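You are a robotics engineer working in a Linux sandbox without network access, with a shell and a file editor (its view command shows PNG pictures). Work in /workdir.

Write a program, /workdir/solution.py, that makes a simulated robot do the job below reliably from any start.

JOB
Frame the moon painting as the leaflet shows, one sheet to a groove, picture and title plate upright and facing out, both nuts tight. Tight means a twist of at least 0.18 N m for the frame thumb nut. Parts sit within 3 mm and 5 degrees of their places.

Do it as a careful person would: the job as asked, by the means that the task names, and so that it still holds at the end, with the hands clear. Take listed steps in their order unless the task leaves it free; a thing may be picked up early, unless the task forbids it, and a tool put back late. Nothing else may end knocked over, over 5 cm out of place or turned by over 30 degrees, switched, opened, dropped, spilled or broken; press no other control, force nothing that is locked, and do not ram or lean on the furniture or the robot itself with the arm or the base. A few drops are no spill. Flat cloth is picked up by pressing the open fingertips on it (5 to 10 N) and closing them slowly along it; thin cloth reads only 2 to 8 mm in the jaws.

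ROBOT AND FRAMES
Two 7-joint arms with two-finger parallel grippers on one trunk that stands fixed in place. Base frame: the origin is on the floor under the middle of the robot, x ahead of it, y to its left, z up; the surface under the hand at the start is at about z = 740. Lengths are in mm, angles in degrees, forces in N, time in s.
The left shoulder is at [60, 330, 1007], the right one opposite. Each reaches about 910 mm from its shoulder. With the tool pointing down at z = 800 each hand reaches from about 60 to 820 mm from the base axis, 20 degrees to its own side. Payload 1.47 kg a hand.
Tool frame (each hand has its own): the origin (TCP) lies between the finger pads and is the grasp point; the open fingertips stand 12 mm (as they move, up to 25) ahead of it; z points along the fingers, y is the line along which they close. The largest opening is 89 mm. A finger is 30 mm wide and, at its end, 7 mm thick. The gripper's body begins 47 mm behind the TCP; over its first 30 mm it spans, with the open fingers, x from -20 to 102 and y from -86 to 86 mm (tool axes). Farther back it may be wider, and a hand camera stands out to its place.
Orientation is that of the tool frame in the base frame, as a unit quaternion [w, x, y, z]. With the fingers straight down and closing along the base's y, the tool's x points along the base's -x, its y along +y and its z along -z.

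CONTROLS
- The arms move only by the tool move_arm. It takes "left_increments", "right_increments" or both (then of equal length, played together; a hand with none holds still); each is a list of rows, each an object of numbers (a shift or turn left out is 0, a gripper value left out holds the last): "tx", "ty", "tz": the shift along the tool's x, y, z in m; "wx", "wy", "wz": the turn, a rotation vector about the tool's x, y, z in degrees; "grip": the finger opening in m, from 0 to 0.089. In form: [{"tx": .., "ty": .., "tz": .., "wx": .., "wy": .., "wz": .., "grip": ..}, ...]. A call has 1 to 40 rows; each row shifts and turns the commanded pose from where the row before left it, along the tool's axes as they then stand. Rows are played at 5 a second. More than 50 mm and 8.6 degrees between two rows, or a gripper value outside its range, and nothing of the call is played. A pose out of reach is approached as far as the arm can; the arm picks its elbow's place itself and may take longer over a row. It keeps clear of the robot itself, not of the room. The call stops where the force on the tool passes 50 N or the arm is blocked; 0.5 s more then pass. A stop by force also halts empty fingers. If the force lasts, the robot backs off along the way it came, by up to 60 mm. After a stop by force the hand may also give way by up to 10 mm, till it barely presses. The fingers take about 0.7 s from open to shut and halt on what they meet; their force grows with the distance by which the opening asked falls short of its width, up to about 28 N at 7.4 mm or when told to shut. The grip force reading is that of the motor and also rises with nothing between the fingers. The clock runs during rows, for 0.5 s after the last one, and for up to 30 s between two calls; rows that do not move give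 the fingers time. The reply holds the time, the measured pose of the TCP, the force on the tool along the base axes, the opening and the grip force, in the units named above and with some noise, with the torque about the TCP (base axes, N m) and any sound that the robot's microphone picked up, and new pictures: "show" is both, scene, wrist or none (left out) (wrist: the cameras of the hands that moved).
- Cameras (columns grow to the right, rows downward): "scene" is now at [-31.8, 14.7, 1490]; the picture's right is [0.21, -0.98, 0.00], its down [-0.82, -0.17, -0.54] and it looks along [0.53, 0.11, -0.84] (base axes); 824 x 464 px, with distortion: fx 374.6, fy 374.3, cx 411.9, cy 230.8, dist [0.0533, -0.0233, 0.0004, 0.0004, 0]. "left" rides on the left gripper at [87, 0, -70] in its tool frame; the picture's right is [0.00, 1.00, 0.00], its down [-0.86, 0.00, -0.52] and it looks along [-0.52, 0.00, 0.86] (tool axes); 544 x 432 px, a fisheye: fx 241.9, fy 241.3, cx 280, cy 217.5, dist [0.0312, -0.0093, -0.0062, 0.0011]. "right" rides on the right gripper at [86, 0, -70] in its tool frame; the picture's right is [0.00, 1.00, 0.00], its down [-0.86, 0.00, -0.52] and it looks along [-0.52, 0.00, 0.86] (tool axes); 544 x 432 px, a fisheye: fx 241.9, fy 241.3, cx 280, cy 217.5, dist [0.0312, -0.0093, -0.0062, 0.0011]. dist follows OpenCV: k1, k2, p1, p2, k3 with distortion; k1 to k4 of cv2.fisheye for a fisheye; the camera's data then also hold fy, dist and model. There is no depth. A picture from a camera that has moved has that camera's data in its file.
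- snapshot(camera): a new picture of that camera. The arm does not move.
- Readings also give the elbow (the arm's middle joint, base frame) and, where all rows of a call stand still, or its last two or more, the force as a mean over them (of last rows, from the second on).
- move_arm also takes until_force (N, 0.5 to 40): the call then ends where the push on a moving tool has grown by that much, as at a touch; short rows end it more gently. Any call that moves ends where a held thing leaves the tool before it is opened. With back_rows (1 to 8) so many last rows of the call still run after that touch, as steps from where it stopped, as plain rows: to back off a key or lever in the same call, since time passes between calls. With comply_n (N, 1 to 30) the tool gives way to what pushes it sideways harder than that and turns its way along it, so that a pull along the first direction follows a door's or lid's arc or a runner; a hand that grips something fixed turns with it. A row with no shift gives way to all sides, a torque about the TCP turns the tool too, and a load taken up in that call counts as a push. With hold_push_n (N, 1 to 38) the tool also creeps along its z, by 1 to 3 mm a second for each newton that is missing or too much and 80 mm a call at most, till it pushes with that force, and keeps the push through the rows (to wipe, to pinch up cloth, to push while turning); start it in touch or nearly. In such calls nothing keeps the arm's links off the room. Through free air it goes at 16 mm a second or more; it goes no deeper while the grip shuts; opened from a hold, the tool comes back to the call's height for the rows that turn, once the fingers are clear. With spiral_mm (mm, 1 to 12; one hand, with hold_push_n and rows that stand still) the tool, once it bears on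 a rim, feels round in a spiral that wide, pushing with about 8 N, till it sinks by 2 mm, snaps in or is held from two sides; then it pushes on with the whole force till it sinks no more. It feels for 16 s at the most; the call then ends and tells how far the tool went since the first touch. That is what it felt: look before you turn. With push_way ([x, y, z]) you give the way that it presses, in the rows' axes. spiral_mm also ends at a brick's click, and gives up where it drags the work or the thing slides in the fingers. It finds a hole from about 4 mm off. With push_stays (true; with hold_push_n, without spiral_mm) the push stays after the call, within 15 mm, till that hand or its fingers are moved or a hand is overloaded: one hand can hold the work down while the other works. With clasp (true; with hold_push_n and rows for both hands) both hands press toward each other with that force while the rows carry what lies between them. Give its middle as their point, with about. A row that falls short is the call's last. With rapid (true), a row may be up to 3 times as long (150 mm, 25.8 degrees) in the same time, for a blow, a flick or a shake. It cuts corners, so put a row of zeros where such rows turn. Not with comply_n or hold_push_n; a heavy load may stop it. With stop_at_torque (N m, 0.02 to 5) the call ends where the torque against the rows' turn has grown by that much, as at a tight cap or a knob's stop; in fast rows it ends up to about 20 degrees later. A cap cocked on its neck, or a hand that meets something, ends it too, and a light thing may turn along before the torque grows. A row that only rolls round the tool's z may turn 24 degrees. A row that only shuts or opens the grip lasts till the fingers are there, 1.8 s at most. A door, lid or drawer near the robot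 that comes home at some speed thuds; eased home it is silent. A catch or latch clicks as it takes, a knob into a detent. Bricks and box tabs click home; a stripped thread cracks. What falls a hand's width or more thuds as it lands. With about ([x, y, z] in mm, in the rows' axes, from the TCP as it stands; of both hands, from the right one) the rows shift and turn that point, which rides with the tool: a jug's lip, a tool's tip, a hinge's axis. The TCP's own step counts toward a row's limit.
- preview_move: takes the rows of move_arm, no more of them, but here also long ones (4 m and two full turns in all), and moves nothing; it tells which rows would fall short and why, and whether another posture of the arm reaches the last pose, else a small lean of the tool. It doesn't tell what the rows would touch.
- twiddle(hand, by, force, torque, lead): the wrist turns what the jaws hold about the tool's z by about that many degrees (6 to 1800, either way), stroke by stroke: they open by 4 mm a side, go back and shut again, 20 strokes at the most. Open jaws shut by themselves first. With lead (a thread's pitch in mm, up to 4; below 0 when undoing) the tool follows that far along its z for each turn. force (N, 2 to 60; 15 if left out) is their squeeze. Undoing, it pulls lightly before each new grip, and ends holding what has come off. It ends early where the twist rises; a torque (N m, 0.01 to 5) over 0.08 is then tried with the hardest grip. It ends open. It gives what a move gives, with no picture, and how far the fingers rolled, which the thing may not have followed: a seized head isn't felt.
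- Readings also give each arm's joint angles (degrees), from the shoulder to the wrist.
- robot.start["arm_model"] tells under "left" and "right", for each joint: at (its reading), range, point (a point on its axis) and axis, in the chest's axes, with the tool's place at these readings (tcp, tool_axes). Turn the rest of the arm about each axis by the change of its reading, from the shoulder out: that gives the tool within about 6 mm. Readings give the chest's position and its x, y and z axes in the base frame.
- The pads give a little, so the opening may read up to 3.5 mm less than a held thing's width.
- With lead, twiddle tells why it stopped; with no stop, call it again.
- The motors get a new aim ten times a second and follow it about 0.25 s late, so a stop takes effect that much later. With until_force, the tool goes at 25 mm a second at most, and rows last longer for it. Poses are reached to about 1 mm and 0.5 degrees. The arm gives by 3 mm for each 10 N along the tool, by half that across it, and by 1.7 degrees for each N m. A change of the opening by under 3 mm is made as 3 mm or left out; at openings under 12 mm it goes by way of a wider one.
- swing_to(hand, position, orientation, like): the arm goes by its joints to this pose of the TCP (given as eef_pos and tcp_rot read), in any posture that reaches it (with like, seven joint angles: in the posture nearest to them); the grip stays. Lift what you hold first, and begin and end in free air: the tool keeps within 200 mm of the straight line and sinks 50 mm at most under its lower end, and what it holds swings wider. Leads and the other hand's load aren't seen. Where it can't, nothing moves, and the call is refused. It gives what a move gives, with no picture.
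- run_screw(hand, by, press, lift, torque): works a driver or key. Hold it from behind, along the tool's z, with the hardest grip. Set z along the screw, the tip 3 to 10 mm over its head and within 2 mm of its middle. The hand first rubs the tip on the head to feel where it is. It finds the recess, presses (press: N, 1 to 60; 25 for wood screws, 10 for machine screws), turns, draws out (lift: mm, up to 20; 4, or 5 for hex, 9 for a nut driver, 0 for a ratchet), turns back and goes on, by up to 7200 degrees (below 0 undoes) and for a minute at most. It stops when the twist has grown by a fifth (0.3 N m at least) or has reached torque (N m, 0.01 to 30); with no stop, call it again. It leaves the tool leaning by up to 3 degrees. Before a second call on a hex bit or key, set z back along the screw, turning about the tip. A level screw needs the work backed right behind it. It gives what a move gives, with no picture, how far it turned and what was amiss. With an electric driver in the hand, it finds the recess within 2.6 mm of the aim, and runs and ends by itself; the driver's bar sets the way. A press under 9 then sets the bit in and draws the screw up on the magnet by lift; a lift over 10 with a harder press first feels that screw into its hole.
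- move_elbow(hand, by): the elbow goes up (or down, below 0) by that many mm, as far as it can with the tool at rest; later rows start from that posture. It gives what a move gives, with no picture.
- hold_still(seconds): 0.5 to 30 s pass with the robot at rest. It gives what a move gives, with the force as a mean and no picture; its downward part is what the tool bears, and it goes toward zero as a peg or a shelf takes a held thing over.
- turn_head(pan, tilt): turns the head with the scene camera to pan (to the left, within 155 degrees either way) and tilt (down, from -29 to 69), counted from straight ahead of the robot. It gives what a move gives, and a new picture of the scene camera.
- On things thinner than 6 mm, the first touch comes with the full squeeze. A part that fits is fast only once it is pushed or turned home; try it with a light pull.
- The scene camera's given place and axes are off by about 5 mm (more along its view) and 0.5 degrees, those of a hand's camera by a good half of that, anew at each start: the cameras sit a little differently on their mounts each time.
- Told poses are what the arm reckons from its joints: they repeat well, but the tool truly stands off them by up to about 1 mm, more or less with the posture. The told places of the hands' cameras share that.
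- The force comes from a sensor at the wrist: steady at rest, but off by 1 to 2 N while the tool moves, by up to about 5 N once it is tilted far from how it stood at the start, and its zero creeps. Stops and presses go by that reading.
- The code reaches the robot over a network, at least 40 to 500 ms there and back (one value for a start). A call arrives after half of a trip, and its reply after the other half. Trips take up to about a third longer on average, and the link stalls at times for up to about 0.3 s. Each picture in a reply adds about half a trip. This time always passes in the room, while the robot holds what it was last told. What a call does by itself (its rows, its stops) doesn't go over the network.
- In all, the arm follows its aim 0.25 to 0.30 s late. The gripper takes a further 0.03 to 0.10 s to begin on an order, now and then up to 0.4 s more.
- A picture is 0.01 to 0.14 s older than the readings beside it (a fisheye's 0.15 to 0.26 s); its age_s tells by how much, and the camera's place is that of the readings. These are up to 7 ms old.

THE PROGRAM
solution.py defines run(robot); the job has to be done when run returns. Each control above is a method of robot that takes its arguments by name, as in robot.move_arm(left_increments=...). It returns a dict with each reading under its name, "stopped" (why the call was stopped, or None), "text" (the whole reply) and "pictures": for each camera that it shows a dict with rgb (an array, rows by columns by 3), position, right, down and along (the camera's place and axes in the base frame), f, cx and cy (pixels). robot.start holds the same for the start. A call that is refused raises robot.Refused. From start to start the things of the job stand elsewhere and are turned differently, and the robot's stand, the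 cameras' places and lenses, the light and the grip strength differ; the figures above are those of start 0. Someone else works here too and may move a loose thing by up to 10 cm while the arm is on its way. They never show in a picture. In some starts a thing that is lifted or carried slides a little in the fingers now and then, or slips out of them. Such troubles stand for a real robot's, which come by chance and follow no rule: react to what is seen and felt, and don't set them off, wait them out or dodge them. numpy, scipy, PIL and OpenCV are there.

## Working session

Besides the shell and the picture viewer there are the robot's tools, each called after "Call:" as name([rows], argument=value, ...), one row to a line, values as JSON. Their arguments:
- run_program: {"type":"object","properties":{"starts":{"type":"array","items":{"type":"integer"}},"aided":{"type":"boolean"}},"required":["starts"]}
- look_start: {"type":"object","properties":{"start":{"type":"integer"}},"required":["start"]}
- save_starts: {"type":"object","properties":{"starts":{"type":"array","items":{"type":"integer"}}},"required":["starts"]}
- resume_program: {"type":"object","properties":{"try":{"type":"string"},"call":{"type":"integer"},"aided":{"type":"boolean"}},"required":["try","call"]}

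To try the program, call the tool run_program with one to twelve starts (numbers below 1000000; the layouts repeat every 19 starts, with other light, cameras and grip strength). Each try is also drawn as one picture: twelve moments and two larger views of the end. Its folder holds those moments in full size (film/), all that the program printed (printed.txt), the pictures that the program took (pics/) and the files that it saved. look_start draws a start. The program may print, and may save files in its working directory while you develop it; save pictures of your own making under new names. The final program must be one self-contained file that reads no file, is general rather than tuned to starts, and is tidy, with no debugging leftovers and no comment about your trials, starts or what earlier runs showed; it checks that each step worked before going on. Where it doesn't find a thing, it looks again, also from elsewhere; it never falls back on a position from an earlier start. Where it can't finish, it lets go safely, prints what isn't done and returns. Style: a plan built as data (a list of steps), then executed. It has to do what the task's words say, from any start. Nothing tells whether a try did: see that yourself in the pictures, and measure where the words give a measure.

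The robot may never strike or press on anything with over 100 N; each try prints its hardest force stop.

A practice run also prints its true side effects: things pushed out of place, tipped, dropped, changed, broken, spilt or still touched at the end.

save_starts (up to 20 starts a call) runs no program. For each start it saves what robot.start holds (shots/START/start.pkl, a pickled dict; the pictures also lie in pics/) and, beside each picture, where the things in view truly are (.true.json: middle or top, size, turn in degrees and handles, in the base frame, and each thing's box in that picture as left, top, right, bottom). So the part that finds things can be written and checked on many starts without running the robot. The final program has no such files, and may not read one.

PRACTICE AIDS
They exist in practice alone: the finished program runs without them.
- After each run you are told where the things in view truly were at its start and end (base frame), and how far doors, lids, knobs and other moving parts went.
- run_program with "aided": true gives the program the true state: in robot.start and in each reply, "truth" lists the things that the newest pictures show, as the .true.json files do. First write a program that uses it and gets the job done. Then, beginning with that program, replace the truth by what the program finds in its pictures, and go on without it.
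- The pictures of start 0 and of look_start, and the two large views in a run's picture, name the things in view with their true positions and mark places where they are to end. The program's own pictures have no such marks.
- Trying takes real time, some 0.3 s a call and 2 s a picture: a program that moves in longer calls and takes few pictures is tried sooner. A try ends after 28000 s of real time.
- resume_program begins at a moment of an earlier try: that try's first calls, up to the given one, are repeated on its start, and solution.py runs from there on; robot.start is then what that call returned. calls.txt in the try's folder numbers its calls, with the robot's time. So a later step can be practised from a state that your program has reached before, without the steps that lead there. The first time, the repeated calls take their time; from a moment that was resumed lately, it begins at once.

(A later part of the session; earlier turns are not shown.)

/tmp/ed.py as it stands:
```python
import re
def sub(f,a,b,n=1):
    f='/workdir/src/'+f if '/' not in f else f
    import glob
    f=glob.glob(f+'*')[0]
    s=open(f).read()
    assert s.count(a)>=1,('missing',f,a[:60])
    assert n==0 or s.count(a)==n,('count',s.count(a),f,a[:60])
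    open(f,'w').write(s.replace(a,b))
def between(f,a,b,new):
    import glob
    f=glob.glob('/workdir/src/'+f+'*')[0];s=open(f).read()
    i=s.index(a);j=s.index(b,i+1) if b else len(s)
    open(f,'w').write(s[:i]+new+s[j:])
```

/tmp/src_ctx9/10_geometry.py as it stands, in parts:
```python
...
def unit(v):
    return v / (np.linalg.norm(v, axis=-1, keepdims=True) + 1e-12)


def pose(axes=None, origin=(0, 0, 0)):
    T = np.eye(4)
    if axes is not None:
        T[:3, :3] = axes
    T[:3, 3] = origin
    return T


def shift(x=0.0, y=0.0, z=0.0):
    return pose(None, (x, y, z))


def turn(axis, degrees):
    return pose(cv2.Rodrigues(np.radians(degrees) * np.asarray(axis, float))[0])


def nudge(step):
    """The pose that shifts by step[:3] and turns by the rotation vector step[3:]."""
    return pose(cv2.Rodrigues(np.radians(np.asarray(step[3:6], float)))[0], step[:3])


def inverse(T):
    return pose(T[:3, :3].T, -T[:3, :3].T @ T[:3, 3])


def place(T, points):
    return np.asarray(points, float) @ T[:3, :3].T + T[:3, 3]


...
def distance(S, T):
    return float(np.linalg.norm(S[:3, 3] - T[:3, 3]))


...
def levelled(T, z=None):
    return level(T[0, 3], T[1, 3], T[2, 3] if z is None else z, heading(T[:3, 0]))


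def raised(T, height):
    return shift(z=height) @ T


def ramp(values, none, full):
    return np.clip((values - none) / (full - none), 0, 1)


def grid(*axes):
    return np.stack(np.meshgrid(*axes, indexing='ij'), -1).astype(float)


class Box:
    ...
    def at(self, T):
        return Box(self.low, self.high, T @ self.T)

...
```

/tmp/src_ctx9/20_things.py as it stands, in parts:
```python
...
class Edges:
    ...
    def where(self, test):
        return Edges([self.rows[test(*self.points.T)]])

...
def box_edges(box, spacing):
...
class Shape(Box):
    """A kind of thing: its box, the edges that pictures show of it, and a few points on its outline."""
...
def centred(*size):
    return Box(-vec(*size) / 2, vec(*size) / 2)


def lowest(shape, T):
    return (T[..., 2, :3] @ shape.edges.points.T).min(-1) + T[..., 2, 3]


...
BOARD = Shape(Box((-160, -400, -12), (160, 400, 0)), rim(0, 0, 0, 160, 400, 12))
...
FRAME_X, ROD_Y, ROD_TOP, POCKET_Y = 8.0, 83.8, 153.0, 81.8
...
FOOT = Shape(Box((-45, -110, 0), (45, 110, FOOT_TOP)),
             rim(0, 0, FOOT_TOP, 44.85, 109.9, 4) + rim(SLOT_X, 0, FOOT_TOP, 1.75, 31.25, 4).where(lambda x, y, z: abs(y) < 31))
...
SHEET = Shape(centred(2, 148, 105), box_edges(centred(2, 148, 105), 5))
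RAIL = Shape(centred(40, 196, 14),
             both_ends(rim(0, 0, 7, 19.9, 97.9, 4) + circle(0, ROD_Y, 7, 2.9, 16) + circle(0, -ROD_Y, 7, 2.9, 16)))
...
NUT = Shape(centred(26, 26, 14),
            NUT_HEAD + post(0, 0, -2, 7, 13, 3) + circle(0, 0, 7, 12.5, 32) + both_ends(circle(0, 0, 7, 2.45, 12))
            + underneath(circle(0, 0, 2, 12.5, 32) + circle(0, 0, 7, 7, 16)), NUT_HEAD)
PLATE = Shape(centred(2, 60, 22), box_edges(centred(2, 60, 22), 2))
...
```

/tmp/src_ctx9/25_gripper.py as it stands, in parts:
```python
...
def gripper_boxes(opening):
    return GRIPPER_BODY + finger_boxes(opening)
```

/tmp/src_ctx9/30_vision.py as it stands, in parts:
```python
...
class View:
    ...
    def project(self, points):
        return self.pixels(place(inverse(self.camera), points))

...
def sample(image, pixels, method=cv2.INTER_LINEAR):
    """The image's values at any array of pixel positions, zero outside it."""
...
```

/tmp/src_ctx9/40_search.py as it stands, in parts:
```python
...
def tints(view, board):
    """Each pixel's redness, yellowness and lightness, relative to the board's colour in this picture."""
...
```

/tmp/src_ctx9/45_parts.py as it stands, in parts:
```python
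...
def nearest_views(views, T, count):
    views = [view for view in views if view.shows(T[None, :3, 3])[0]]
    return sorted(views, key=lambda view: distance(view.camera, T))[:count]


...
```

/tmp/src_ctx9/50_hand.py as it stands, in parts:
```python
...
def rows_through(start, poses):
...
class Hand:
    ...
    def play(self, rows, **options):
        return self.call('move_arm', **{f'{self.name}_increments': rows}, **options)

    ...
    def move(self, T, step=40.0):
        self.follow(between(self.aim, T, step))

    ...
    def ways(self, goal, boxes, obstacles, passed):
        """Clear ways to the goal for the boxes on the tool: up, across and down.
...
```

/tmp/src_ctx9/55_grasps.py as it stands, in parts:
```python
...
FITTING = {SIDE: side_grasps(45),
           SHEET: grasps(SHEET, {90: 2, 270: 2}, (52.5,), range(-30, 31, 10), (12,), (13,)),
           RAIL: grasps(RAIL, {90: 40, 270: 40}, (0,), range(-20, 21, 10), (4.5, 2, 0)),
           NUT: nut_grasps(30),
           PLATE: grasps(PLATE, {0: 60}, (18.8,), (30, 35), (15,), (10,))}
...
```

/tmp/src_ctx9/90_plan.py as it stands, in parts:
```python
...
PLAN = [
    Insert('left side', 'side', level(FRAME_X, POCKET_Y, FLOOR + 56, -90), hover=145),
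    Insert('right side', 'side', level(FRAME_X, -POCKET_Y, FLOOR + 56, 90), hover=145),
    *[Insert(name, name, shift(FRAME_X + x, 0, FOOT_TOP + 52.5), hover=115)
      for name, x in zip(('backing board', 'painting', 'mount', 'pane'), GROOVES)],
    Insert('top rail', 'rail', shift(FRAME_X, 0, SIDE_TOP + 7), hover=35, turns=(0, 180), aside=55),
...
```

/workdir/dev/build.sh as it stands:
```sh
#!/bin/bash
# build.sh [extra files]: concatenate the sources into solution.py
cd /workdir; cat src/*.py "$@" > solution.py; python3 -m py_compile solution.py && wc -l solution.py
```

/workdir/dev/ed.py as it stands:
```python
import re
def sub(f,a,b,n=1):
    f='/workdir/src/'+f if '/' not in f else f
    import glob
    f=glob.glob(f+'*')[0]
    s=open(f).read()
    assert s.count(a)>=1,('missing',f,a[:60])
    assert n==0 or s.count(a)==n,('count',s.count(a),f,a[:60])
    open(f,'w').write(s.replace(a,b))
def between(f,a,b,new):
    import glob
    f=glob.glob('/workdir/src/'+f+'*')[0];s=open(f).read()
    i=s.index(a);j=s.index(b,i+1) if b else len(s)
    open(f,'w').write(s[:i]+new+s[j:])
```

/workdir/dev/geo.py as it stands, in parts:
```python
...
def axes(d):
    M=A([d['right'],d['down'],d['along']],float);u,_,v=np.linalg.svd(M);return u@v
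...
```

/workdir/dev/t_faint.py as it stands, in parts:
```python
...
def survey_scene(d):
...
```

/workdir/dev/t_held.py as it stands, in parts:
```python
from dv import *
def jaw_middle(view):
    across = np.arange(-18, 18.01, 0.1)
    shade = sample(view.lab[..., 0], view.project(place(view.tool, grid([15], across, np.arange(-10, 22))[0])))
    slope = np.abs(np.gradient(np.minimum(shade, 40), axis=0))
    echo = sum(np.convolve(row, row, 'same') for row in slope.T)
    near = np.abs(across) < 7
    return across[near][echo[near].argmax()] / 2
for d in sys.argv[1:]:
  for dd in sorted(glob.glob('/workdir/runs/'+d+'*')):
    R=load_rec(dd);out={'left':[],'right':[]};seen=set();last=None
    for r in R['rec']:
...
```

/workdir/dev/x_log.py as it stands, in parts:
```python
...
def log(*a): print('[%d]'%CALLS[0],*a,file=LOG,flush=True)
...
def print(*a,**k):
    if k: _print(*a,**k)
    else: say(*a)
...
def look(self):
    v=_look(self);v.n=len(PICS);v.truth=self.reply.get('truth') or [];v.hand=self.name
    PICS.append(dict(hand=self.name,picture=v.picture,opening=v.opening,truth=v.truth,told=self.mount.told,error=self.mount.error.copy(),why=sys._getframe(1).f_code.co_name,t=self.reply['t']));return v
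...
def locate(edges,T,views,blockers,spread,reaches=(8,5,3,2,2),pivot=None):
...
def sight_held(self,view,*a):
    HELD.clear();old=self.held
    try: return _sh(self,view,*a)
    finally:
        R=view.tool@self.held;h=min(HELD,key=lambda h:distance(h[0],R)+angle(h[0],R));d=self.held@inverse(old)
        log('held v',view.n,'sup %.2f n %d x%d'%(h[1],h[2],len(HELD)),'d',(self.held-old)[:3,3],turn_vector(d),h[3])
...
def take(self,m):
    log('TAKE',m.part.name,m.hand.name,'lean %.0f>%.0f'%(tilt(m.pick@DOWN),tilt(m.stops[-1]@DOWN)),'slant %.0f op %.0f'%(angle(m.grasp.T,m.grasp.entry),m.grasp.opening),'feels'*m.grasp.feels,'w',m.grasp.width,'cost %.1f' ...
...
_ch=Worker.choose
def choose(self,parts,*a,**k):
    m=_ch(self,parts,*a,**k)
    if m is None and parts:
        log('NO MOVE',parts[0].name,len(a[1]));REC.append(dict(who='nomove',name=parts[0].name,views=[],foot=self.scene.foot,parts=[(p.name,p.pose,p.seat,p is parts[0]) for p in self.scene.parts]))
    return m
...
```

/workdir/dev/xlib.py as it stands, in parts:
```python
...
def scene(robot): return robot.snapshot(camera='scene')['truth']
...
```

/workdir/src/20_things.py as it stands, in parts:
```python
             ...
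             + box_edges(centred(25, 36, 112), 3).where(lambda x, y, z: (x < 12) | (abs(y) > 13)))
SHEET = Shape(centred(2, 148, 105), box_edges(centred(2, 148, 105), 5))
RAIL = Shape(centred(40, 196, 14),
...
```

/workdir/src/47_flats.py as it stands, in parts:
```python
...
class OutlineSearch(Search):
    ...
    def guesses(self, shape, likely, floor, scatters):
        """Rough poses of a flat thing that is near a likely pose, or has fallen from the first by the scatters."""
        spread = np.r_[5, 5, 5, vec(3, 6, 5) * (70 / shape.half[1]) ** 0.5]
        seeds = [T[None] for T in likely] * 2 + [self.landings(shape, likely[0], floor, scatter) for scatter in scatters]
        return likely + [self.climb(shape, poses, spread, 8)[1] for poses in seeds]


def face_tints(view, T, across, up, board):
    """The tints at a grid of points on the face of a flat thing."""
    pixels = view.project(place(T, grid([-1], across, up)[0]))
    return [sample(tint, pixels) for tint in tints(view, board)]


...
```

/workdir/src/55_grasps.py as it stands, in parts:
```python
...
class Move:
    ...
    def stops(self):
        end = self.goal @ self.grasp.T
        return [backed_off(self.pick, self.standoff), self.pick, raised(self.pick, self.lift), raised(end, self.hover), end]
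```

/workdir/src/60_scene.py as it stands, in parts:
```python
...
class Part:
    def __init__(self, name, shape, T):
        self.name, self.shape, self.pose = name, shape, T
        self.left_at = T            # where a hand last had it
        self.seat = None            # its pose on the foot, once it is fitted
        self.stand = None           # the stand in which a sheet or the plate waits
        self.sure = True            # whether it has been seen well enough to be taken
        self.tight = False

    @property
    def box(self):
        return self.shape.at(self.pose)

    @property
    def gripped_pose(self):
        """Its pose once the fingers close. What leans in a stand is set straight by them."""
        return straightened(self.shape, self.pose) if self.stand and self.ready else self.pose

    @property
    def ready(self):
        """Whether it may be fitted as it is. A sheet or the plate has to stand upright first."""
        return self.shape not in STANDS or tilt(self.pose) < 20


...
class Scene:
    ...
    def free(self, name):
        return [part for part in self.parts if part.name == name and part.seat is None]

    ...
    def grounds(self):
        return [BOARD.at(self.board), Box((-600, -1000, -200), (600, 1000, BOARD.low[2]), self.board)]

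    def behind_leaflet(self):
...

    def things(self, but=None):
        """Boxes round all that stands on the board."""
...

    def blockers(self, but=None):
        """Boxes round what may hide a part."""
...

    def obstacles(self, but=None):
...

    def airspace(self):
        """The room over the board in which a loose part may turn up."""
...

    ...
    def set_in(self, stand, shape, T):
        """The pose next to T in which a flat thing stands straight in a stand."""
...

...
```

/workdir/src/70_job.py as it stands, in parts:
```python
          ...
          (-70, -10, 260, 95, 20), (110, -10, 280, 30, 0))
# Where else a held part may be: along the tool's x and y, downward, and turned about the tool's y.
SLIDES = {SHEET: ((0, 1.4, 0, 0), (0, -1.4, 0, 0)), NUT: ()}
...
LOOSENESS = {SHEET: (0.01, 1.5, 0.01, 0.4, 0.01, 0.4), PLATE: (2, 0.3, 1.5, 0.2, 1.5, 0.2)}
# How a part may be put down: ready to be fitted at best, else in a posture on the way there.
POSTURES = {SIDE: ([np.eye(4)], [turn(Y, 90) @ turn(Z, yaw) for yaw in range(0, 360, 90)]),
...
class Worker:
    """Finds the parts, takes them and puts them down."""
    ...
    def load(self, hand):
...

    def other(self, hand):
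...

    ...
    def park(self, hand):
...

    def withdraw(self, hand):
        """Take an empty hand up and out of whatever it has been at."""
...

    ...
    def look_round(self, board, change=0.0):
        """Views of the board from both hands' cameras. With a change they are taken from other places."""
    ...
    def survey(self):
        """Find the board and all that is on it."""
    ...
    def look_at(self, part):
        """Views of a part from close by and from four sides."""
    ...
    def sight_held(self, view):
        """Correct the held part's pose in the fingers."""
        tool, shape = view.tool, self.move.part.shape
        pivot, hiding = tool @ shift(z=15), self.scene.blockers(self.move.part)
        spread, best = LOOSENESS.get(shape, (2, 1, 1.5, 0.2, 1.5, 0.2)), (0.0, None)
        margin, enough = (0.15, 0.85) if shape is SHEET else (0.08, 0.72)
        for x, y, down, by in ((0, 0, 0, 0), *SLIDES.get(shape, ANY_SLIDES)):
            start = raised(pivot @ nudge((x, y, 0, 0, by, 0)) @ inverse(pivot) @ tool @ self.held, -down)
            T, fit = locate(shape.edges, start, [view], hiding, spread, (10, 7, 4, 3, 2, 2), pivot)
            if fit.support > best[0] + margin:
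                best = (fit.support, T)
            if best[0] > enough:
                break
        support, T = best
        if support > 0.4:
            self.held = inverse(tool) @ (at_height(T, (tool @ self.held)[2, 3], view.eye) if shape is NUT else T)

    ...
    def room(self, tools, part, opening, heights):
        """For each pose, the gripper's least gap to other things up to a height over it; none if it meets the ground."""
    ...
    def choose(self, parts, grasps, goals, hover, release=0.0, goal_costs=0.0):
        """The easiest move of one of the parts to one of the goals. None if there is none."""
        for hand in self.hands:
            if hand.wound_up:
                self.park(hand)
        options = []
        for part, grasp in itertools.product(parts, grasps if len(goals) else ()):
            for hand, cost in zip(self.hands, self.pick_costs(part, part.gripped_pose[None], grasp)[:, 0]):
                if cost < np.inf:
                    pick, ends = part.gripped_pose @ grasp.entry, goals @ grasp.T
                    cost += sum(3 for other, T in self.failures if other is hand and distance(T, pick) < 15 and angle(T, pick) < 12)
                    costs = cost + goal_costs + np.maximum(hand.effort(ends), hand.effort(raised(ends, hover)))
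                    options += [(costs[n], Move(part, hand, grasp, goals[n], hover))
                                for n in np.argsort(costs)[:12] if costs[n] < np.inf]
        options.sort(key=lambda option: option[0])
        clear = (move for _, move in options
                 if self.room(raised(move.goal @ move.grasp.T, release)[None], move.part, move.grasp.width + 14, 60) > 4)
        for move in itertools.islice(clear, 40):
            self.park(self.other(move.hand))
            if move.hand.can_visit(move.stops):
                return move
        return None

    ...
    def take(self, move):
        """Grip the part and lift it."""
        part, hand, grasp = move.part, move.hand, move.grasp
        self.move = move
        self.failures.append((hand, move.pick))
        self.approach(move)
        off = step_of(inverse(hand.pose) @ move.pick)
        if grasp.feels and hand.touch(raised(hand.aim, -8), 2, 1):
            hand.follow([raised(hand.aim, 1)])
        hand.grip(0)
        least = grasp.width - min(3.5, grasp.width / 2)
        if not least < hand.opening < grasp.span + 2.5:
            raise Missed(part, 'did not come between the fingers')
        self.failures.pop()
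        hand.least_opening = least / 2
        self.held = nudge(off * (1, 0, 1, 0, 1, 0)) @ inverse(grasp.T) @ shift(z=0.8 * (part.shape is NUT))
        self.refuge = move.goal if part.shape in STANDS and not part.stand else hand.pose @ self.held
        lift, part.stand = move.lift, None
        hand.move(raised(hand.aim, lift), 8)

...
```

```bash
cd /workdir; cat > /tmp/e5.py <<'EOF'
exec(open('/workdir/dev/ed.py').read())
sub('20','SHEET = Shape(centred(2, 148, 105), box_edges(centred(2, 148, 105), 5))','SHEET = Shape(centred(2.4, 148, 105), box_edges(centred(2.4, 148, 105), 5))')
between('70','# Where else a held part may be','# How a part may be put down','''# How a part may have slid in the fingers: along the tool's x, downward, and about the tool's y.
SLIDES = ((0, 0, 0), (0, 5, 0), (0, 10, 0), (0, 15, 0), (5, 0, 0), (-5, 0, 0),
          *((0, down, by) for down in (0, 6, 12) for by in (6, -6, 12, -12)))
# How far off a held part may be: along and about the tool's axes. A sheet is seen edge on.
LOOSENESS = {SHEET: (0.01, 0.4, 0.01, 0.3, 0.01, 0.3), PLATE: (2, 0.3, 1.5, 0.2, 1.5, 0.2)}
''')
between('70','        margin, enough = (0.15','        support, T = best\n','''        reaches = (3, 2, 2) if shape is SHEET else (10, 7, 4, 3, 2, 2)
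        if shape is SHEET:
            normal, middle = self.held[:3, 0], self.held[:3, 3]
            self.held = shift(y=jaw_middle(view) - normal @ (middle - 15 * Z) / normal[1]) @ self.held
        for x, down, by in SLIDES[:1] if shape in (SHEET, NUT) else SLIDES:
            start = raised(pivot @ nudge((x, 0, 0, 0, by, 0)) @ inverse(pivot) @ tool @ self.held, -down)
            T, fit = locate(shape.edges, start, [view], hiding, spread, reaches, pivot)
            if fit.support > best[0] + 0.08:
                best = (fit.support, T)
            if best[0] > 0.72:
                break
''')
sub('47','''def face_tints(''','''def jaw_middle(view):
    """Where along the tool's y a view shows the middle between the shut fingers: they mirror each other."""
    across = np.arange(-180, 181) / 10
    shade = sample(view.lab[..., 0], view.project(place(view.tool, grid([15], across, np.arange(-10, 22))[0])))
    slopes = np.abs(np.gradient(np.minimum(shade, 40), axis=0))
    echo = sum(np.convolve(row, row, 'same') for row in slopes.T)
    return across[(echo * (np.abs(across) < 7)).argmax()] / 2


def face_tints(''')
between('55','    @property\n    def lift(self)','    @property\n    def stops','''    @property
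    def lift(self):
        """The hand's shift after which the part hangs free. If it swings round, its far end is not dragged."""
        shape, lying, hanging = self.part.shape, self.part.gripped_pose, self.pick @ inverse(self.grasp.T)
        far = np.clip(-self.grasp.T[:3, 3], shape.low, shape.high)
        x, y, _ = place(lying, far) - place(hanging, far)
        return shift(x, y, 30 + max(lowest(shape, lying) - lowest(shape, hanging), 0))

''')
sub('55','raised(self.pick, self.lift)','self.lift @ self.pick')
sub('70','hand.move(raised(hand.aim, lift), 8)','hand.move(lift @ hand.aim, 8)')
between('70','        clear = (move for _, move in options','        for move in itertools.islice(clear','''        clear = (move for _, move in options if self.has_room(move, release))
''')
sub('70','''    def choose(self''','''    def has_room(self, move, release):
        """Whether the hand has room where it has lifted the part, and where it lets go at a height over the goal."""
        lifted, end = move.lift @ move.pick, raised(move.goal @ move.grasp.T, release)
        return (self.room(end[None], move.part, move.grasp.width + 14, 60)[0] > 4
                and self.room(lifted[None], move.part, move.grasp.width, 0)[0] > 3)

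    def choose(self''')
EOF
python3 /tmp/e5.py; cat > dev/x_drop.py <<'EOF'

# dev experiment: let sheets fall on their way, and record views of where they land
def drop(w,name,k,rng):
    sc=w.scene;step=next(s for s in PLAN if getattr(s,'name','')==name);part=sc.free(name)[0]
    m=w.choose([part],FITTING[part.shape],np.array([sc.foot@step.seat]),step.hover,24*(part.shape is SHEET))
    w.take(m);h=m.hand;w.sight_held(h.look())
    legs=next(h.ways(raised(m.goal,step.hover+20)@inverse(w.held),gripper_boxes(2)+w.load(h),sc.obstacles(part)+sc.grounds(),sc.airspace()))
    poses=[T for leg in legs for T in leg];n=len(legs[0])
    k=int(k*n) if k<1 else n+int((k-1)*len(legs[1]))
    rows=rows_through(h.aim,poses[:k+1]);rows[-1]['grip']=0.03
    try: h.play(rows+[{}])
    except Slipped: pass
    h.least_opening=-np.inf
    REC.append(dict(who='drop',name=name,T=h.pose@w.held,views=[len(PICS)]));log('DROP',name,k,n,(inverse(sc.board)@h.pose@w.held)[:3,3])
    w.held=None;sc.parts.remove(part);w.withdraw(h)
def _run(robot):
    w=Worker(robot);w.survey();rng=np.random.default_rng(int(abs(w.scene.board[1,3])*1000)+int(robot.start['pictures']['left']['rgb'].sum()))
    jobs=[('pane',rng.uniform(0,1.4))];sc=w.scene
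    sc.parts.remove(sc.free('painting')[0]) if False else None
    for name,k in jobs:
        try: drop(w,name,k,rng)
        except Trouble as t: log('TROUBLE',name,t);w.held=None;[w.withdraw(h) for h in w.hands]
    REC.append(dict(who='after',name='',views=[len(PICS)],parts=[(p.name,p.pose) for p in w.scene.parts]))
    vs=w.look_round(sc.board)
    t=[t for v in vs for t in v.truth if 'pane' in t['name']]
    if t:
        t=t[0];log('TRUE',t);lo,hi=t['foot_top_z']
        p=Part('pane',SHEET,pose(None,t['centre'])@turn(Z,t['yaw']+90)@turn(Y,90*(hi-lo<80)));sc.parts.append(p)
        REC.append(dict(who='close',name='',views=[v.n for v in w.look_at(p)],truth=t))
    for h in w.hands: w.park(h)
EOF
dev/build.sh dev/x_log.py dev/x_drop.py
```

```text
2327 solution.py
```

Call:
run_program(starts=[38,39,40,42,43,44,45,46,47,50,51,53], aided=true)

```text
start 38: the program ran to its end; ended at 250 s after 118 calls; force stops 0; side effects: none; picture: runs/037_start38/film.png
truly, at the start (base frame, mm): frame foot middle [422.0, 89.0, 829.0], turned -89.0 degrees; grooved frame side middle [595.0, 52.0, 791.0], turned 90.0 degrees; grooved frame side middle [597.0, -87.0, 789.0], turned 1.0 degrees; backing board middle [445.0, 379.0, 808.0], turned -89.0 degrees; moon painting middle [353.0, -202.0, 808.0], turned -89.0 degrees; window mount middle [345.0, 378.0, 808.0], turned -89.0 degrees; acrylic pane middle [458.0, -201.0, 808.0], turned -89.0 degrees; frame top rail middle [283.0, 79.0, 759.0], turned 92.0 degrees; title plate middle [279.0, -103.0, 767.0], turned -89.0 degrees; frame thumb nut middle [318.0, 220.0, 759.0], turned 105.0 degrees; frame thumb nut middle [487.0, -101.0, 759.0], turned 19.0 degrees; picture frame board middle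 [392.0, 88.0, 757.0], turned -89.0 degrees; picture frame leaflet middle [710.0, 122.0, 873.0], turned -93.0 degrees
truly, at the end (base frame, mm): frame foot middle [422.0, 89.0, 829.0], turned -89.0 degrees; grooved frame side middle [595.0, 52.0, 791.0], turned 90.0 degrees; grooved frame side middle [597.0, -87.0, 789.0], turned 1.0 degrees; backing board middle [445.0, 379.0, 808.0], turned -89.0 degrees; moon painting middle [352.0, -202.0, 808.0], turned -89.0 degrees; window mount middle [345.0, 378.0, 808.0], turned -89.0 degrees; acrylic pane middle [513.0, -201.0, 761.0], turned -90.0 degrees; frame top rail middle [283.0, 79.0, 759.0], turned 92.0 degrees; title plate middle [279.0, -103.0, 767.0], turned -89.0 degrees; frame thumb nut middle [318.0, 220.0, 759.0], turned 105.0 degrees; frame thumb nut middle [487.0, -101.0, 759.0], turned 19.0 degrees

start 39: the program ran to its end; ended at 236 s after 126 calls; force stops 0; side effects: none; picture: runs/037_start39/film.png
truly, at the start (base frame, mm): frame foot middle [570.0, 110.0, 829.0], turned -92.0 degrees; grooved frame side middle [397.0, 174.0, 808.0], turned 112.0 degrees; grooved frame side middle [400.0, 85.0, 808.0], turned 5.0 degrees; backing board middle [605.0, 399.0, 808.0], turned -92.0 degrees; moon painting middle [489.0, -178.0, 808.0], turned -92.0 degrees; window mount middle [505.0, 402.0, 808.0], turned -92.0 degrees; acrylic pane middle [595.0, -180.0, 808.0], turned -92.0 degrees; frame top rail middle [455.0, 113.0, 759.0], turned -92.0 degrees; title plate middle [420.0, -76.0, 767.0], turned -92.0 degrees; frame thumb nut middle [570.0, 280.0, 759.0], turned 95.0 degrees; frame thumb nut middle [478.0, -33.0, 759.0], turned -145.0 degrees; picture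 frame board middle [540.0, 111.0, 757.0], turned -92.0 degrees; picture frame leaflet middle [846.0, 138.0, 873.0], turned -90.0 degrees
truly, at the end (base frame, mm): frame foot middle [570.0, 110.0, 829.0], turned -92.0 degrees; grooved frame side middle [397.0, 174.0, 808.0], turned 112.0 degrees; grooved frame side middle [400.0, 85.0, 808.0], turned 5.0 degrees; backing board middle [605.0, 399.0, 808.0], turned -92.0 degrees; moon painting middle [489.0, -178.0, 808.0], turned -92.0 degrees; window mount middle [505.0, 402.0, 808.0], turned -92.0 degrees; acrylic pane middle [586.0, -94.0, 816.0], turned -92.0 degrees; frame top rail middle [455.0, 113.0, 759.0], turned -92.0 degrees; title plate middle [420.0, -76.0, 767.0], turned -92.0 degrees; frame thumb nut middle [570.0, 280.0, 759.0], turned 95.0 degrees; frame thumb nut middle [478.0, -33.0, 759.0], turned -145.0 degrees

start 40: the program ran to its end; ended at 259 s after 116 calls; force stops 0; side effects: none; picture: runs/037_start40/film.png
truly, at the start (base frame, mm): frame foot middle [464.0, 81.0, 829.0], turned -91.0 degrees; grooved frame side middle [653.0, -74.0, 788.0], turned 175.0 degrees; grooved frame side middle [437.0, -93.0, 808.0], turned 142.0 degrees; backing board middle [495.0, 371.0, 808.0], turned -91.0 degrees; moon painting middle [387.0, -208.0, 808.0], turned -91.0 degrees; window mount middle [395.0, 372.0, 808.0], turned -91.0 degrees; acrylic pane middle [492.0, -209.0, 808.0], turned -91.0 degrees; frame top rail middle [349.0, 83.0, 759.0], turned -91.0 degrees; title plate middle [316.0, -107.0, 767.0], turned -91.0 degrees; frame thumb nut middle [449.0, 223.0, 759.0], turned -109.0 degrees; frame thumb nut middle [574.0, 10.0, 759.0], turned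 177.0 degrees; picture frame board middle [434.0, 82.0, 757.0], turned -91.0 degrees; picture frame leaflet middle [782.0, 74.0, 873.0], turned -99.0 degrees
truly, at the end (base frame, mm): frame foot middle [464.0, 81.0, 829.0], turned -91.0 degrees; grooved frame side middle [653.0, -74.0, 788.0], turned 175.0 degrees; grooved frame side middle [437.0, -93.0, 808.0], turned 142.0 degrees; backing board middle [495.0, 371.0, 808.0], turned -91.0 degrees; moon painting middle [384.0, -208.0, 809.0], turned -91.0 degrees; window mount middle [395.0, 372.0, 808.0], turned -91.0 degrees; acrylic pane middle [440.0, -209.0, 776.0], turned -91.0 degrees; frame top rail middle [349.0, 83.0, 759.0], turned -91.0 degrees; title plate middle [316.0, -107.0, 767.0], turned -91.0 degrees; frame thumb nut middle [449.0, 223.0, 759.0], turned -109.0 degrees; frame thumb nut middle [574.0, 10.0, 759.0], turned 177.0 degrees

start 42: the program ran to its end; ended at 291 s after 119 calls; force stops 0; side effects: none; picture: runs/037_start42/film.png
truly, at the start (base frame, mm): frame foot middle [465.0, 110.0, 829.0], turned -90.0 degrees; grooved frame side middle [563.0, 323.0, 808.0], turned 174.0 degrees; grooved frame side middle [499.0, -65.0, 808.0], turned 6.0 degrees; backing board middle [492.0, 400.0, 808.0], turned -90.0 degrees; moon painting middle [392.0, -180.0, 808.0], turned -90.0 degrees; window mount middle [392.0, 400.0, 808.0], turned -90.0 degrees; acrylic pane middle [497.0, -180.0, 808.0], turned -90.0 degrees; frame top rail middle [370.0, 76.0, 759.0], turned -94.0 degrees; title plate middle [320.0, -80.0, 767.0], turned -90.0 degrees; frame thumb nut middle [414.0, 284.0, 759.0], turned -105.0 degrees; frame thumb nut middle [263.0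, -30.0, 749.0], turned -72.0 degrees; picture frame board middle [435.0, 110.0, 757.0], turned -90.0 degrees; picture frame leaflet middle [795.0, 113.0, 873.0], turned -106.0 degrees
truly, at the end (base frame, mm): frame foot middle [465.0, 110.0, 829.0], turned -90.0 degrees; grooved frame side middle [563.0, 323.0, 808.0], turned 174.0 degrees; grooved frame side middle [499.0, -65.0, 808.0], turned 6.0 degrees; backing board middle [492.0, 400.0, 808.0], turned -90.0 degrees; moon painting middle [389.0, -180.0, 809.0], turned -90.0 degrees; window mount middle [392.0, 400.0, 808.0], turned -90.0 degrees; acrylic pane middle [445.0, -180.0, 777.0], turned -90.0 degrees; frame top rail middle [370.0, 76.0, 759.0], turned -94.0 degrees; title plate middle [320.0, -80.0, 767.0], turned -90.0 degrees; frame thumb nut middle [414.0, 284.0, 759.0], turned -105.0 degrees; frame thumb nut middle [263.0, -30.0, 749.0], turned -72.0 degrees

start 43: the program ran to its end; ended at 246 s after 118 calls; force stops 0; side effects: none; picture: runs/037_start43/film.png
truly, at the start (base frame, mm): frame foot middle [456.0, 88.0, 829.0], turned -90.0 degrees; grooved frame side middle [299.0, 312.0, 808.0], turned 98.0 degrees; grooved frame side middle [576.0, 124.0, 808.0], turned 85.0 degrees; backing board middle [485.0, 378.0, 808.0], turned -90.0 degrees; moon painting middle [380.0, -201.0, 808.0], turned -90.0 degrees; window mount middle [385.0, 379.0, 808.0], turned -90.0 degrees; acrylic pane middle [486.0, -202.0, 808.0], turned -90.0 degrees; frame top rail middle [341.0, 89.0, 759.0], turned -90.0 degrees; title plate middle [309.0, -101.0, 767.0], turned -90.0 degrees; frame thumb nut middle [364.0, 235.0, 759.0], turned -34.0 degrees; frame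 thumb nut middle [258.0, 76.0, 753.0], turned -34.0 degrees; picture frame board middle [426.0, 88.0, 757.0], turned -90.0 degrees
truly, at the end (base frame, mm): frame foot middle [456.0, 88.0, 829.0], turned -90.0 degrees; grooved frame side middle [299.0, 312.0, 808.0], turned 98.0 degrees; grooved frame side middle [576.0, 124.0, 808.0], turned 85.0 degrees; backing board middle [485.0, 378.0, 808.0], turned -90.0 degrees; moon painting middle [380.0, -201.0, 808.0], turned -90.0 degrees; window mount middle [385.0, 379.0, 808.0], turned -90.0 degrees; acrylic pane middle [541.0, -203.0, 761.0], turned -91.0 degrees; frame top rail middle [341.0, 89.0, 759.0], turned -90.0 degrees; title plate middle [309.0, -101.0, 767.0], turned -90.0 degrees; frame thumb nut middle [364.0, 235.0, 759.0], turned -34.0 degrees; frame thumb nut middle [258.0, 76.0, 753.0], turned -34.0 degrees

start 44: the program ran to its end; ended at 242 s after 119 calls; force stops 0; side effects: none; picture: runs/037_start44/film.png
truly, at the start (base frame, mm): frame foot middle [516.0, 165.0, 829.0], turned -89.0 degrees; grooved frame side middle [624.0, 196.0, 808.0], turned 159.0 degrees; grooved frame side middle [553.0, 13.0, 808.0], turned -2.0 degrees; backing board middle [537.0, 455.0, 808.0], turned -89.0 degrees; moon painting middle [448.0, -126.0, 808.0], turned -89.0 degrees; window mount middle [437.0, 454.0, 808.0], turned -89.0 degrees; acrylic pane middle [553.0, -124.0, 808.0], turned -89.0 degrees; frame top rail middle [401.0, 163.0, 759.0], turned -89.0 degrees; title plate middle [374.0, -28.0, 767.0], turned -89.0 degrees; frame thumb nut middle [434.0, 326.0, 759.0], turned -133.0 degrees; frame thumb nut middle [656.0, 113.0, 751.0], turned 86.0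 degrees; picture frame board middle [486.0, 164.0, 757.0], turned -89.0 degrees
truly, at the end (base frame, mm): frame foot middle [516.0, 165.0, 829.0], turned -89.0 degrees; grooved frame side middle [624.0, 196.0, 808.0], turned 159.0 degrees; grooved frame side middle [553.0, 13.0, 808.0], turned -2.0 degrees; backing board middle [537.0, 455.0, 808.0], turned -89.0 degrees; moon painting middle [446.0, -126.0, 808.0], turned -89.0 degrees; window mount middle [437.0, 454.0, 808.0], turned -89.0 degrees; acrylic pane middle [501.0, -128.0, 777.0], turned -89.0 degrees; frame top rail middle [401.0, 163.0, 759.0], turned -89.0 degrees; title plate middle [374.0, -28.0, 767.0], turned -89.0 degrees; frame thumb nut middle [434.0, 326.0, 759.0], turned -133.0 degrees; frame thumb nut middle [656.0, 113.0, 751.0], turned 86.0 degrees

start 45: the program ran to its end; ended at 260 s after 121 calls; force stops 0; side effects: none; picture: runs/037_start45/film.png
truly, at the start (base frame, mm): frame foot middle [515.0, 218.0, 829.0], turned -91.0 degrees; grooved frame side middle [689.0, 102.0, 785.0], turned 166.0 degrees; grooved frame side middle [342.0, 206.0, 808.0], turned -149.0 degrees; backing board middle [546.0, 508.0, 808.0], turned -91.0 degrees; moon painting middle [439.0, -71.0, 808.0], turned -91.0 degrees; window mount middle [446.0, 509.0, 808.0], turned -91.0 degrees; acrylic pane middle [544.0, -72.0, 808.0], turned -91.0 degrees; frame top rail middle [400.0, 219.0, 759.0], turned -91.0 degrees; title plate middle [368.0, 30.0, 767.0], turned -91.0 degrees; frame thumb nut middle [413.0, 371.0, 759.0], turned 83.0 degrees; frame thumb nut middle [507.0, 16.0, 759.0], turned 99.0 degrees; picture frame board middle [485.0, 218.0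, 757.0], turned -91.0 degrees; picture frame leaflet middle [831.0, 194.0, 873.0], turned -105.0 degrees
truly, at the end (base frame, mm): frame foot middle [515.0, 218.0, 829.0], turned -91.0 degrees; grooved frame side middle [689.0, 102.0, 785.0], turned 166.0 degrees; grooved frame side middle [342.0, 206.0, 808.0], turned -149.0 degrees; backing board middle [546.0, 508.0, 808.0], turned -91.0 degrees; moon painting middle [439.0, -71.0, 808.0], turned -91.0 degrees; window mount middle [446.0, 509.0, 808.0], turned -91.0 degrees; acrylic pane middle [598.0, -65.0, 761.0], turned -91.0 degrees; frame top rail middle [400.0, 219.0, 759.0], turned -91.0 degrees; title plate middle [368.0, 30.0, 767.0], turned -91.0 degrees; frame thumb nut middle [413.0, 371.0, 759.0], turned 83.0 degrees; frame thumb nut middle [507.0, 16.0, 759.0], turned 99.0 degrees

start 46: the program ran to its end; ended at 257 s after 123 calls; force stops 0; side effects: none; picture: runs/037_start46/film.png
truly, at the start (base frame, mm): frame foot middle [412.0, 159.0, 829.0], turned -90.0 degrees; grooved frame side middle [240.0, 359.0, 808.0], turned -53.0 degrees; grooved frame side middle [598.0, 91.0, 762.0], turned -116.0 degrees; backing board middle [438.0, 449.0, 808.0], turned -90.0 degrees; moon painting middle [340.0, -131.0, 808.0], turned -90.0 degrees; window mount middle [338.0, 449.0, 808.0], turned -90.0 degrees; acrylic pane middle [445.0, -131.0, 808.0], turned -90.0 degrees; frame top rail middle [299.0, 167.0, 759.0], turned -109.0 degrees; title plate middle [267.0, -31.0, 767.0], turned -90.0 degrees; frame thumb nut middle [342.0, 315.0, 759.0], turned -112.0 degrees; frame thumb nut middle [528.0, 256.0, 759.0], turned 143.0 degrees; picture frame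 board middle [382.0, 159.0, 757.0], turned -90.0 degrees; picture frame leaflet middle [734.0, 172.0, 873.0], turned -80.0 degrees
truly, at the end (base frame, mm): frame foot middle [412.0, 159.0, 829.0], turned -90.0 degrees; grooved frame side middle [240.0, 359.0, 808.0], turned -53.0 degrees; grooved frame side middle [598.0, 91.0, 762.0], turned -116.0 degrees; backing board middle [438.0, 449.0, 808.0], turned -90.0 degrees; moon painting middle [338.0, -131.0, 809.0], turned -90.0 degrees; window mount middle [338.0, 449.0, 808.0], turned -90.0 degrees; acrylic pane middle [393.0, -131.0, 778.0], turned -90.0 degrees; frame top rail middle [299.0, 167.0, 759.0], turned -109.0 degrees; title plate middle [267.0, -31.0, 767.0], turned -90.0 degrees; frame thumb nut middle [342.0, 315.0, 759.0], turned -112.0 degrees; frame thumb nut middle [528.0, 256.0, 759.0], turned 143.0 degrees

start 47: the program ran to its end; ended at 230 s after 120 calls; force stops 0; side effects: none; picture: runs/037_start47/film.png
truly, at the start (base frame, mm): frame foot middle [520.0, 135.0, 829.0], turned -93.0 degrees; grooved frame side middle [396.0, 353.0, 808.0], turned 33.0 degrees; grooved frame side middle [614.0, 14.0, 808.0], turned -39.0 degrees; backing board middle [560.0, 424.0, 808.0], turned -93.0 degrees; moon painting middle [434.0, -151.0, 808.0], turned -93.0 degrees; window mount middle [460.0, 428.0, 808.0], turned -93.0 degrees; acrylic pane middle [540.0, -156.0, 808.0], turned -93.0 degrees; frame top rail middle [405.0, 140.0, 759.0], turned -93.0 degrees; title plate middle [367.0, -48.0, 767.0], turned -93.0 degrees; frame thumb nut middle [471.0, 289.0, 759.0], turned 88.0 degrees; frame thumb nut middle [325.0, -22.0, 759.0], turned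 128.0 degrees; picture frame board middle [490.0, 137.0, 757.0], turned -93.0 degrees
truly, at the end (base frame, mm): frame foot middle [520.0, 135.0, 829.0], turned -93.0 degrees; grooved frame side middle [396.0, 353.0, 808.0], turned 33.0 degrees; grooved frame side middle [614.0, 14.0, 808.0], turned -39.0 degrees; backing board middle [560.0, 424.0, 808.0], turned -93.0 degrees; moon painting middle [434.0, -151.0, 808.0], turned -93.0 degrees; window mount middle [460.0, 428.0, 808.0], turned -93.0 degrees; acrylic pane middle [535.0, -128.0, 818.0], turned -93.0 degrees; frame top rail middle [405.0, 140.0, 759.0], turned -93.0 degrees; title plate middle [367.0, -48.0, 767.0], turned -93.0 degrees; frame thumb nut middle [471.0, 289.0, 759.0], turned 88.0 degrees; frame thumb nut middle [325.0, -22.0, 759.0], turned 128.0 degrees

start 50: the program ran to its end; ended at 262 s after 123 calls; force stops 0; side effects: none; picture: runs/037_start50/film.png
truly, at the start (base frame, mm): frame foot middle [410.0, 253.0, 829.0], turned -91.0 degrees; grooved frame side middle [238.0, 379.0, 808.0], turned -91.0 degrees; grooved frame side middle [527.0, 295.0, 808.0], turned -107.0 degrees; backing board middle [443.0, 542.0, 808.0], turned -91.0 degrees; moon painting middle [332.0, -35.0, 808.0], turned -91.0 degrees; window mount middle [343.0, 544.0, 808.0], turned -91.0 degrees; acrylic pane middle [437.0, -38.0, 808.0], turned -91.0 degrees; frame top rail middle [295.0, 255.0, 759.0], turned -91.0 degrees; title plate middle [262.0, 66.0, 767.0], turned -91.0 degrees; frame thumb nut middle [389.0, 432.0, 759.0], turned 12.0 degrees; frame thumb nut middle [517.0, 218.0, 759.0], turned 127.0 degrees; picture frame board middle [380.0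, 254.0, 757.0], turned -91.0 degrees; picture frame leaflet middle [707.0, 149.0, 873.0], turned -78.0 degrees
truly, at the end (base frame, mm): frame foot middle [410.0, 253.0, 829.0], turned -91.0 degrees; grooved frame side middle [238.0, 379.0, 808.0], turned -91.0 degrees; grooved frame side middle [527.0, 295.0, 808.0], turned -107.0 degrees; backing board middle [443.0, 542.0, 808.0], turned -91.0 degrees; moon painting middle [339.0, -36.0, 808.0], turned -91.0 degrees; window mount middle [343.0, 544.0, 808.0], turned -91.0 degrees; acrylic pane middle [391.0, 45.0, 765.0], turned -83.0 degrees; frame top rail middle [295.0, 255.0, 759.0], turned -91.0 degrees; title plate middle [262.0, 66.0, 767.0], turned -91.0 degrees; frame thumb nut middle [389.0, 432.0, 759.0], turned 12.0 degrees; frame thumb nut middle [517.0, 218.0, 759.0], turned 127.0 degrees

start 51: the program ran to its end; ended at 243 s after 124 calls; force stops 0; side effects: none; picture: runs/037_start51/film.png
truly, at the start (base frame, mm): frame foot middle [423.0, 167.0, 829.0], turned -91.0 degrees; grooved frame side middle [538.0, 200.0, 808.0], turned -111.0 degrees; grooved frame side middle [501.0, 118.0, 808.0], turned -35.0 degrees; backing board middle [456.0, 457.0, 808.0], turned -91.0 degrees; moon painting middle [343.0, -121.0, 808.0], turned -91.0 degrees; window mount middle [356.0, 459.0, 808.0], turned -91.0 degrees; acrylic pane middle [449.0, -123.0, 808.0], turned -91.0 degrees; frame top rail middle [308.0, 170.0, 759.0], turned -91.0 degrees; title plate middle [274.0, -19.0, 767.0], turned -91.0 degrees; frame thumb nut middle [376.0, 334.0, 759.0], turned -91.0 degrees; frame thumb nut middle [245.0, 229.0, 759.0], turned 141.0 degrees; picture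 frame board middle [393.0, 168.0, 757.0], turned -91.0 degrees
truly, at the end (base frame, mm): frame foot middle [423.0, 167.0, 829.0], turned -91.0 degrees; grooved frame side middle [538.0, 200.0, 808.0], turned -111.0 degrees; grooved frame side middle [501.0, 118.0, 808.0], turned -35.0 degrees; backing board middle [456.0, 457.0, 808.0], turned -91.0 degrees; moon painting middle [341.0, -121.0, 809.0], turned -91.0 degrees; window mount middle [356.0, 459.0, 808.0], turned -91.0 degrees; acrylic pane middle [397.0, -121.0, 777.0], turned -91.0 degrees; frame top rail middle [308.0, 170.0, 759.0], turned -91.0 degrees; title plate middle [274.0, -19.0, 767.0], turned -91.0 degrees; frame thumb nut middle [376.0, 334.0, 759.0], turned -91.0 degrees; frame thumb nut middle [245.0, 229.0, 759.0], turned 141.0 degrees

start 53: the program ran to its end; ended at 239 s after 118 calls; force stops 0; side effects: none; picture: runs/037_start53/film.png
truly, at the start (base frame, mm): frame foot middle [470.0, 101.0, 829.0], turned -88.0 degrees; grooved frame side middle [335.0, 397.0, 808.0], turned -164.0 degrees; grooved frame side middle [293.0, 10.0, 808.0], turned 100.0 degrees; backing board middle [487.0, 392.0, 808.0], turned -88.0 degrees; moon painting middle [407.0, -192.0, 808.0], turned -88.0 degrees; window mount middle [387.0, 388.0, 808.0], turned -88.0 degrees; acrylic pane middle [513.0, -188.0, 808.0], turned -88.0 degrees; frame top rail middle [350.0, 130.0, 759.0], turned 91.0 degrees; title plate middle [332.0, -94.0, 767.0], turned -88.0 degrees; frame thumb nut middle [453.0, 257.0, 759.0], turned 9.0 degrees; frame thumb nut middle [412.0, -43.0, 759.0], turned 63.0 degrees; picture frame board middle [440.0, 100.0, 757.0], turned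 -88.0 degrees; picture frame leaflet middle [742.0, 66.0, 873.0], turned -90.0 degrees
truly, at the end (base frame, mm): frame foot middle [470.0, 101.0, 829.0], turned -88.0 degrees; grooved frame side middle [335.0, 397.0, 808.0], turned -164.0 degrees; grooved frame side middle [293.0, 10.0, 808.0], turned 100.0 degrees; backing board middle [487.0, 392.0, 808.0], turned -88.0 degrees; moon painting middle [407.0, -192.0, 808.0], turned -88.0 degrees; window mount middle [387.0, 388.0, 808.0], turned -88.0 degrees; acrylic pane middle [567.0, -186.0, 761.0], turned -88.0 degrees; frame top rail middle [350.0, 130.0, 759.0], turned 91.0 degrees; title plate middle [332.0, -94.0, 767.0], turned -88.0 degrees; frame thumb nut middle [453.0, 257.0, 759.0], turned 9.0 degrees; frame thumb nut middle [412.0, -43.0, 759.0], turned 63.0 degrees
```

```bash
cd /workdir/dev; cat > t_glass.py <<'EOF'
from t_faint import *
class GlassSearch(OutlineSearch):
    def __init__(self, views, board, *boxes):
        super().__init__(views, *boxes)
        self.redness = [cv2.GaussianBlur(tints(view, board)[0], (0, 0), 1) for view in views]
    mix=(1,1)
    def contrast(self, shape, poses, depth):
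        return (self.mix[0] and super().contrast(shape,poses,depth))+(self.mix[1] and self.tint(shape,poses,depth))
    def tint(self, shape, poses, depth):
        points, _, first, second = np.split(shape.outline.where(lambda x, y, z: x < 0).rows, 4, axis=1)
        out = (2+depth) * (first + second) * (0, 1, 1)
        probes = np.float32(np.stack([points - out, points + out])[:, None] @ poses[:, :3, :3].transpose(0, 2, 1) + poses[:, None, :3, 3])
        total, count = np.zeros((2, len(poses)))
        for view, redness, (_, clear) in zip(self.views, self.redness, self.maps):
            px=view.project(probes);inside, outside = sample(redness, px)
            face_on = np.abs((unit(view.eye - poses[:, :3, 3]) * poses[:, :3, 0]).sum(1))
            weight=sample(clear,px,cv2.INTER_NEAREST).min(0)*ramp(face_on,0,0.3)[:,None]
            step=outside-inside;weight=weight*(np.abs(step)<0.11)
            total+=(weight*np.clip(step/0.025,-1,1)).sum(1);count+=weight.sum(1)
        return total/(count+0.5*len(points))
for d in sys.argv[1:]:
    R,V,sc=survey_scene(d);part=next(p for p in sc.parts if p.name=='pane');G=part.pose;sc.parts.remove(part);T0=raised(G,30);close=None
    if d.startswith('037'):
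        aft=[r for r in R['rec'] if r['who']=='after'][0];V=R['V'][aft['views'][0]:aft['views'][0]+12];T0=[r for r in R['rec'] if r['who']=='drop'][0]['T'];close=[r for r in R['rec'] if r['who']=='close'][0]
        C=np.array(close['truth']['centre'])
    else: C=G[:3,3]
    views=nearest_views(V,levelled(T0,sc.board[2,3]),6);floor=sc.board[2,3];shape=SHEET
    tall=[box for box in sc.things(part) if box.middle[2,3]>floor+20]+sc.behind_leaflet()
    low=[BOARD.at(sc.board),FOOT.at(sc.foot)]+[o.box for o in sc.parts if o.shape is RAIL];out=[]
    for mix in ((1,0),(0,1),(1,1)):
        search=GlassSearch(views,sc.board,tall,low,[FOOT.at(sc.foot)]);search.mix=mix;res=[]
        for rough in search.guesses(shape,[T0,sc.set_in(part.stand,SHEET,G)],floor,(25,40,60,90,130)):
            T,fit=locate(shape.edges,rough,views,sc.blockers(part),(3,3,3,4,4,4),(4,3,2,2))
            if any(distance(T,o.pose)<5 for o in sc.parts) or not floor-15<lowest(shape,T)<floor+ROD_TOP: continue
            res.append((np.linalg.norm(T[:3,3]-C)<4,fit.support*fit.count/(fit.count+20),search.tint(shape,T[None],2.5)[0],T))
        f=lambda ok: max([r for r in res if r[0]==ok],key=lambda r:r[1]+r[2],default=(0,0,0,None))
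        out.append('%d true %.2f %.2f false %.2f %.2f'%(sum(r[0] for r in res),*f(True)[1:3],*f(False)[1:3]))
    if close and f(True)[3] is not None:
        views=[R['V'][n] for n in close['views']];search=GlassSearch(views,sc.board,tall,low,[FOOT.at(sc.foot)])
        T,fit=locate(shape.edges,f(True)[3],views,sc.blockers(part),(3,3,3,4,4,4),(4,3,2,2));out.append('close %.2f %.2f normal %.0f'%(fit.support*fit.count/(fit.count+20),search.tint(shape,T[None],2.5)[0],np.degrees(np.arccos(abs(T[2,0])))))
    print(d,' | '.join(out),flush=True)
EOF
(python3 t_glass.py 037_start{38,39,40,42,43,44} 033_start39 033_start53 034_start54 > /tmp/f1.txt 2>&1 & python3 t_glass.py 037_start{45,46,47,50,51,53} 035_start48 036_start59 036_start64 > /tmp/f2.txt 2>&1; wait); cat /tmp/f1.txt /tmp/f2.txt | sort
```

```text
033_start39 3 true 0.45 0.43 false 0.36 0.44 | 8 true 0.46 0.44 false 0.20 0.34 | 7 true 0.45 0.44 false 0.38 0.38
033_start53 2 true 0.41 0.45 false 0.38 0.43 | 8 true 0.42 0.43 false 0.24 0.34 | 6 true 0.40 0.48 false 0.39 0.42
034_start54 3 true 0.38 0.52 false 0.26 0.29 | 8 true 0.38 0.52 false 0.09 0.55 | 8 true 0.38 0.51 false 0.22 0.33
035_start48 3 true 0.37 0.52 false 0.25 0.35 | 8 true 0.37 0.52 false 0.31 0.32 | 8 true 0.37 0.53 false 0.31 0.34
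036_start59 5 true 0.62 0.46 false 0.47 0.31 | 8 true 0.62 0.46 false 0.28 0.40 | 8 true 0.62 0.46 false 0.30 0.40
036_start64 3 true 0.42 0.47 false 0.19 0.34 | 8 true 0.38 0.57 false 0.21 0.40 | 8 true 0.38 0.57 false 0.28 0.42
037_start38 2 true 0.83 0.74 false 0.28 0.02 | 5 true 0.83 0.75 false 0.22 0.25 | 5 true 0.83 0.74 false 0.26 0.17 | close 0.89 0.68 normal 10
037_start39 2 true 0.53 0.59 false 0.51 0.56 | 1 true 0.53 0.59 false 0.50 0.59 | 1 true 0.52 0.59 false 0.50 0.57 | close 0.63 0.52 normal 90
037_start40 2 true 0.76 0.59 false 0.32 0.22 | 4 true 0.77 0.59 false 0.48 0.52 | 3 true 0.77 0.59 false 0.20 0.22 | close 0.86 0.67 normal 10
037_start42 2 true 0.78 0.71 false 0.27 0.30 | 5 true 0.77 0.72 false 0.19 0.13 | 5 true 0.78 0.72 false 0.23 0.17 | close 0.88 0.67 normal 10
037_start43 3 true 0.81 0.79 false 0.22 0.14 | 5 true 0.81 0.79 false 0.19 0.23 | 5 true 0.81 0.79 false 0.30 0.35 | close 0.84 0.75 normal 10
037_start44 3 true 0.81 0.65 false 0.35 0.15 | 5 true 0.80 0.65 false 0.19 0.17 | 5 true 0.80 0.65 false 0.39 0.16 | close 0.81 0.68 normal 11
037_start45 3 true 0.78 0.77 false 0.27 -0.04 | 4 true 0.78 0.78 false 0.50 0.65 | 5 true 0.78 0.77 false 0.30 0.23 | close 0.81 0.62 normal 10
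037_start46 3 true 0.84 0.69 false 0.37 0.03 | 5 true 0.84 0.69 false 0.23 0.17 | 5 true 0.84 0.69 false 0.23 0.16 | close 0.85 0.67 normal 11
037_start47 0 true 0.00 0.00 false 0.33 0.20 | 5 true 0.48 0.55 false 0.32 0.23 | 4 true 0.45 0.54 false 0.21 0.46 | close 0.63 0.56 normal 90
037_start50 5 true 0.92 0.34 false 0.18 -0.01 | 5 true 0.92 0.35 false 0.13 0.09 | 5 true 0.92 0.34 false 0.16 0.08 | close 0.84 0.35 normal 8
037_start51 2 true 0.71 0.73 false 0.15 0.12 | 4 true 0.71 0.73 false 0.47 0.52 | 5 true 0.71 0.73 false 0.28 0.22 | close 0.83 0.69 normal 11
037_start53 2 true 0.64 0.74 false 0.17 0.14 | 5 true 0.63 0.75 false 0.17 0.22 | 5 true 0.64 0.75 false 0.15 0.29 | close 0.79 0.79 normal 10
```

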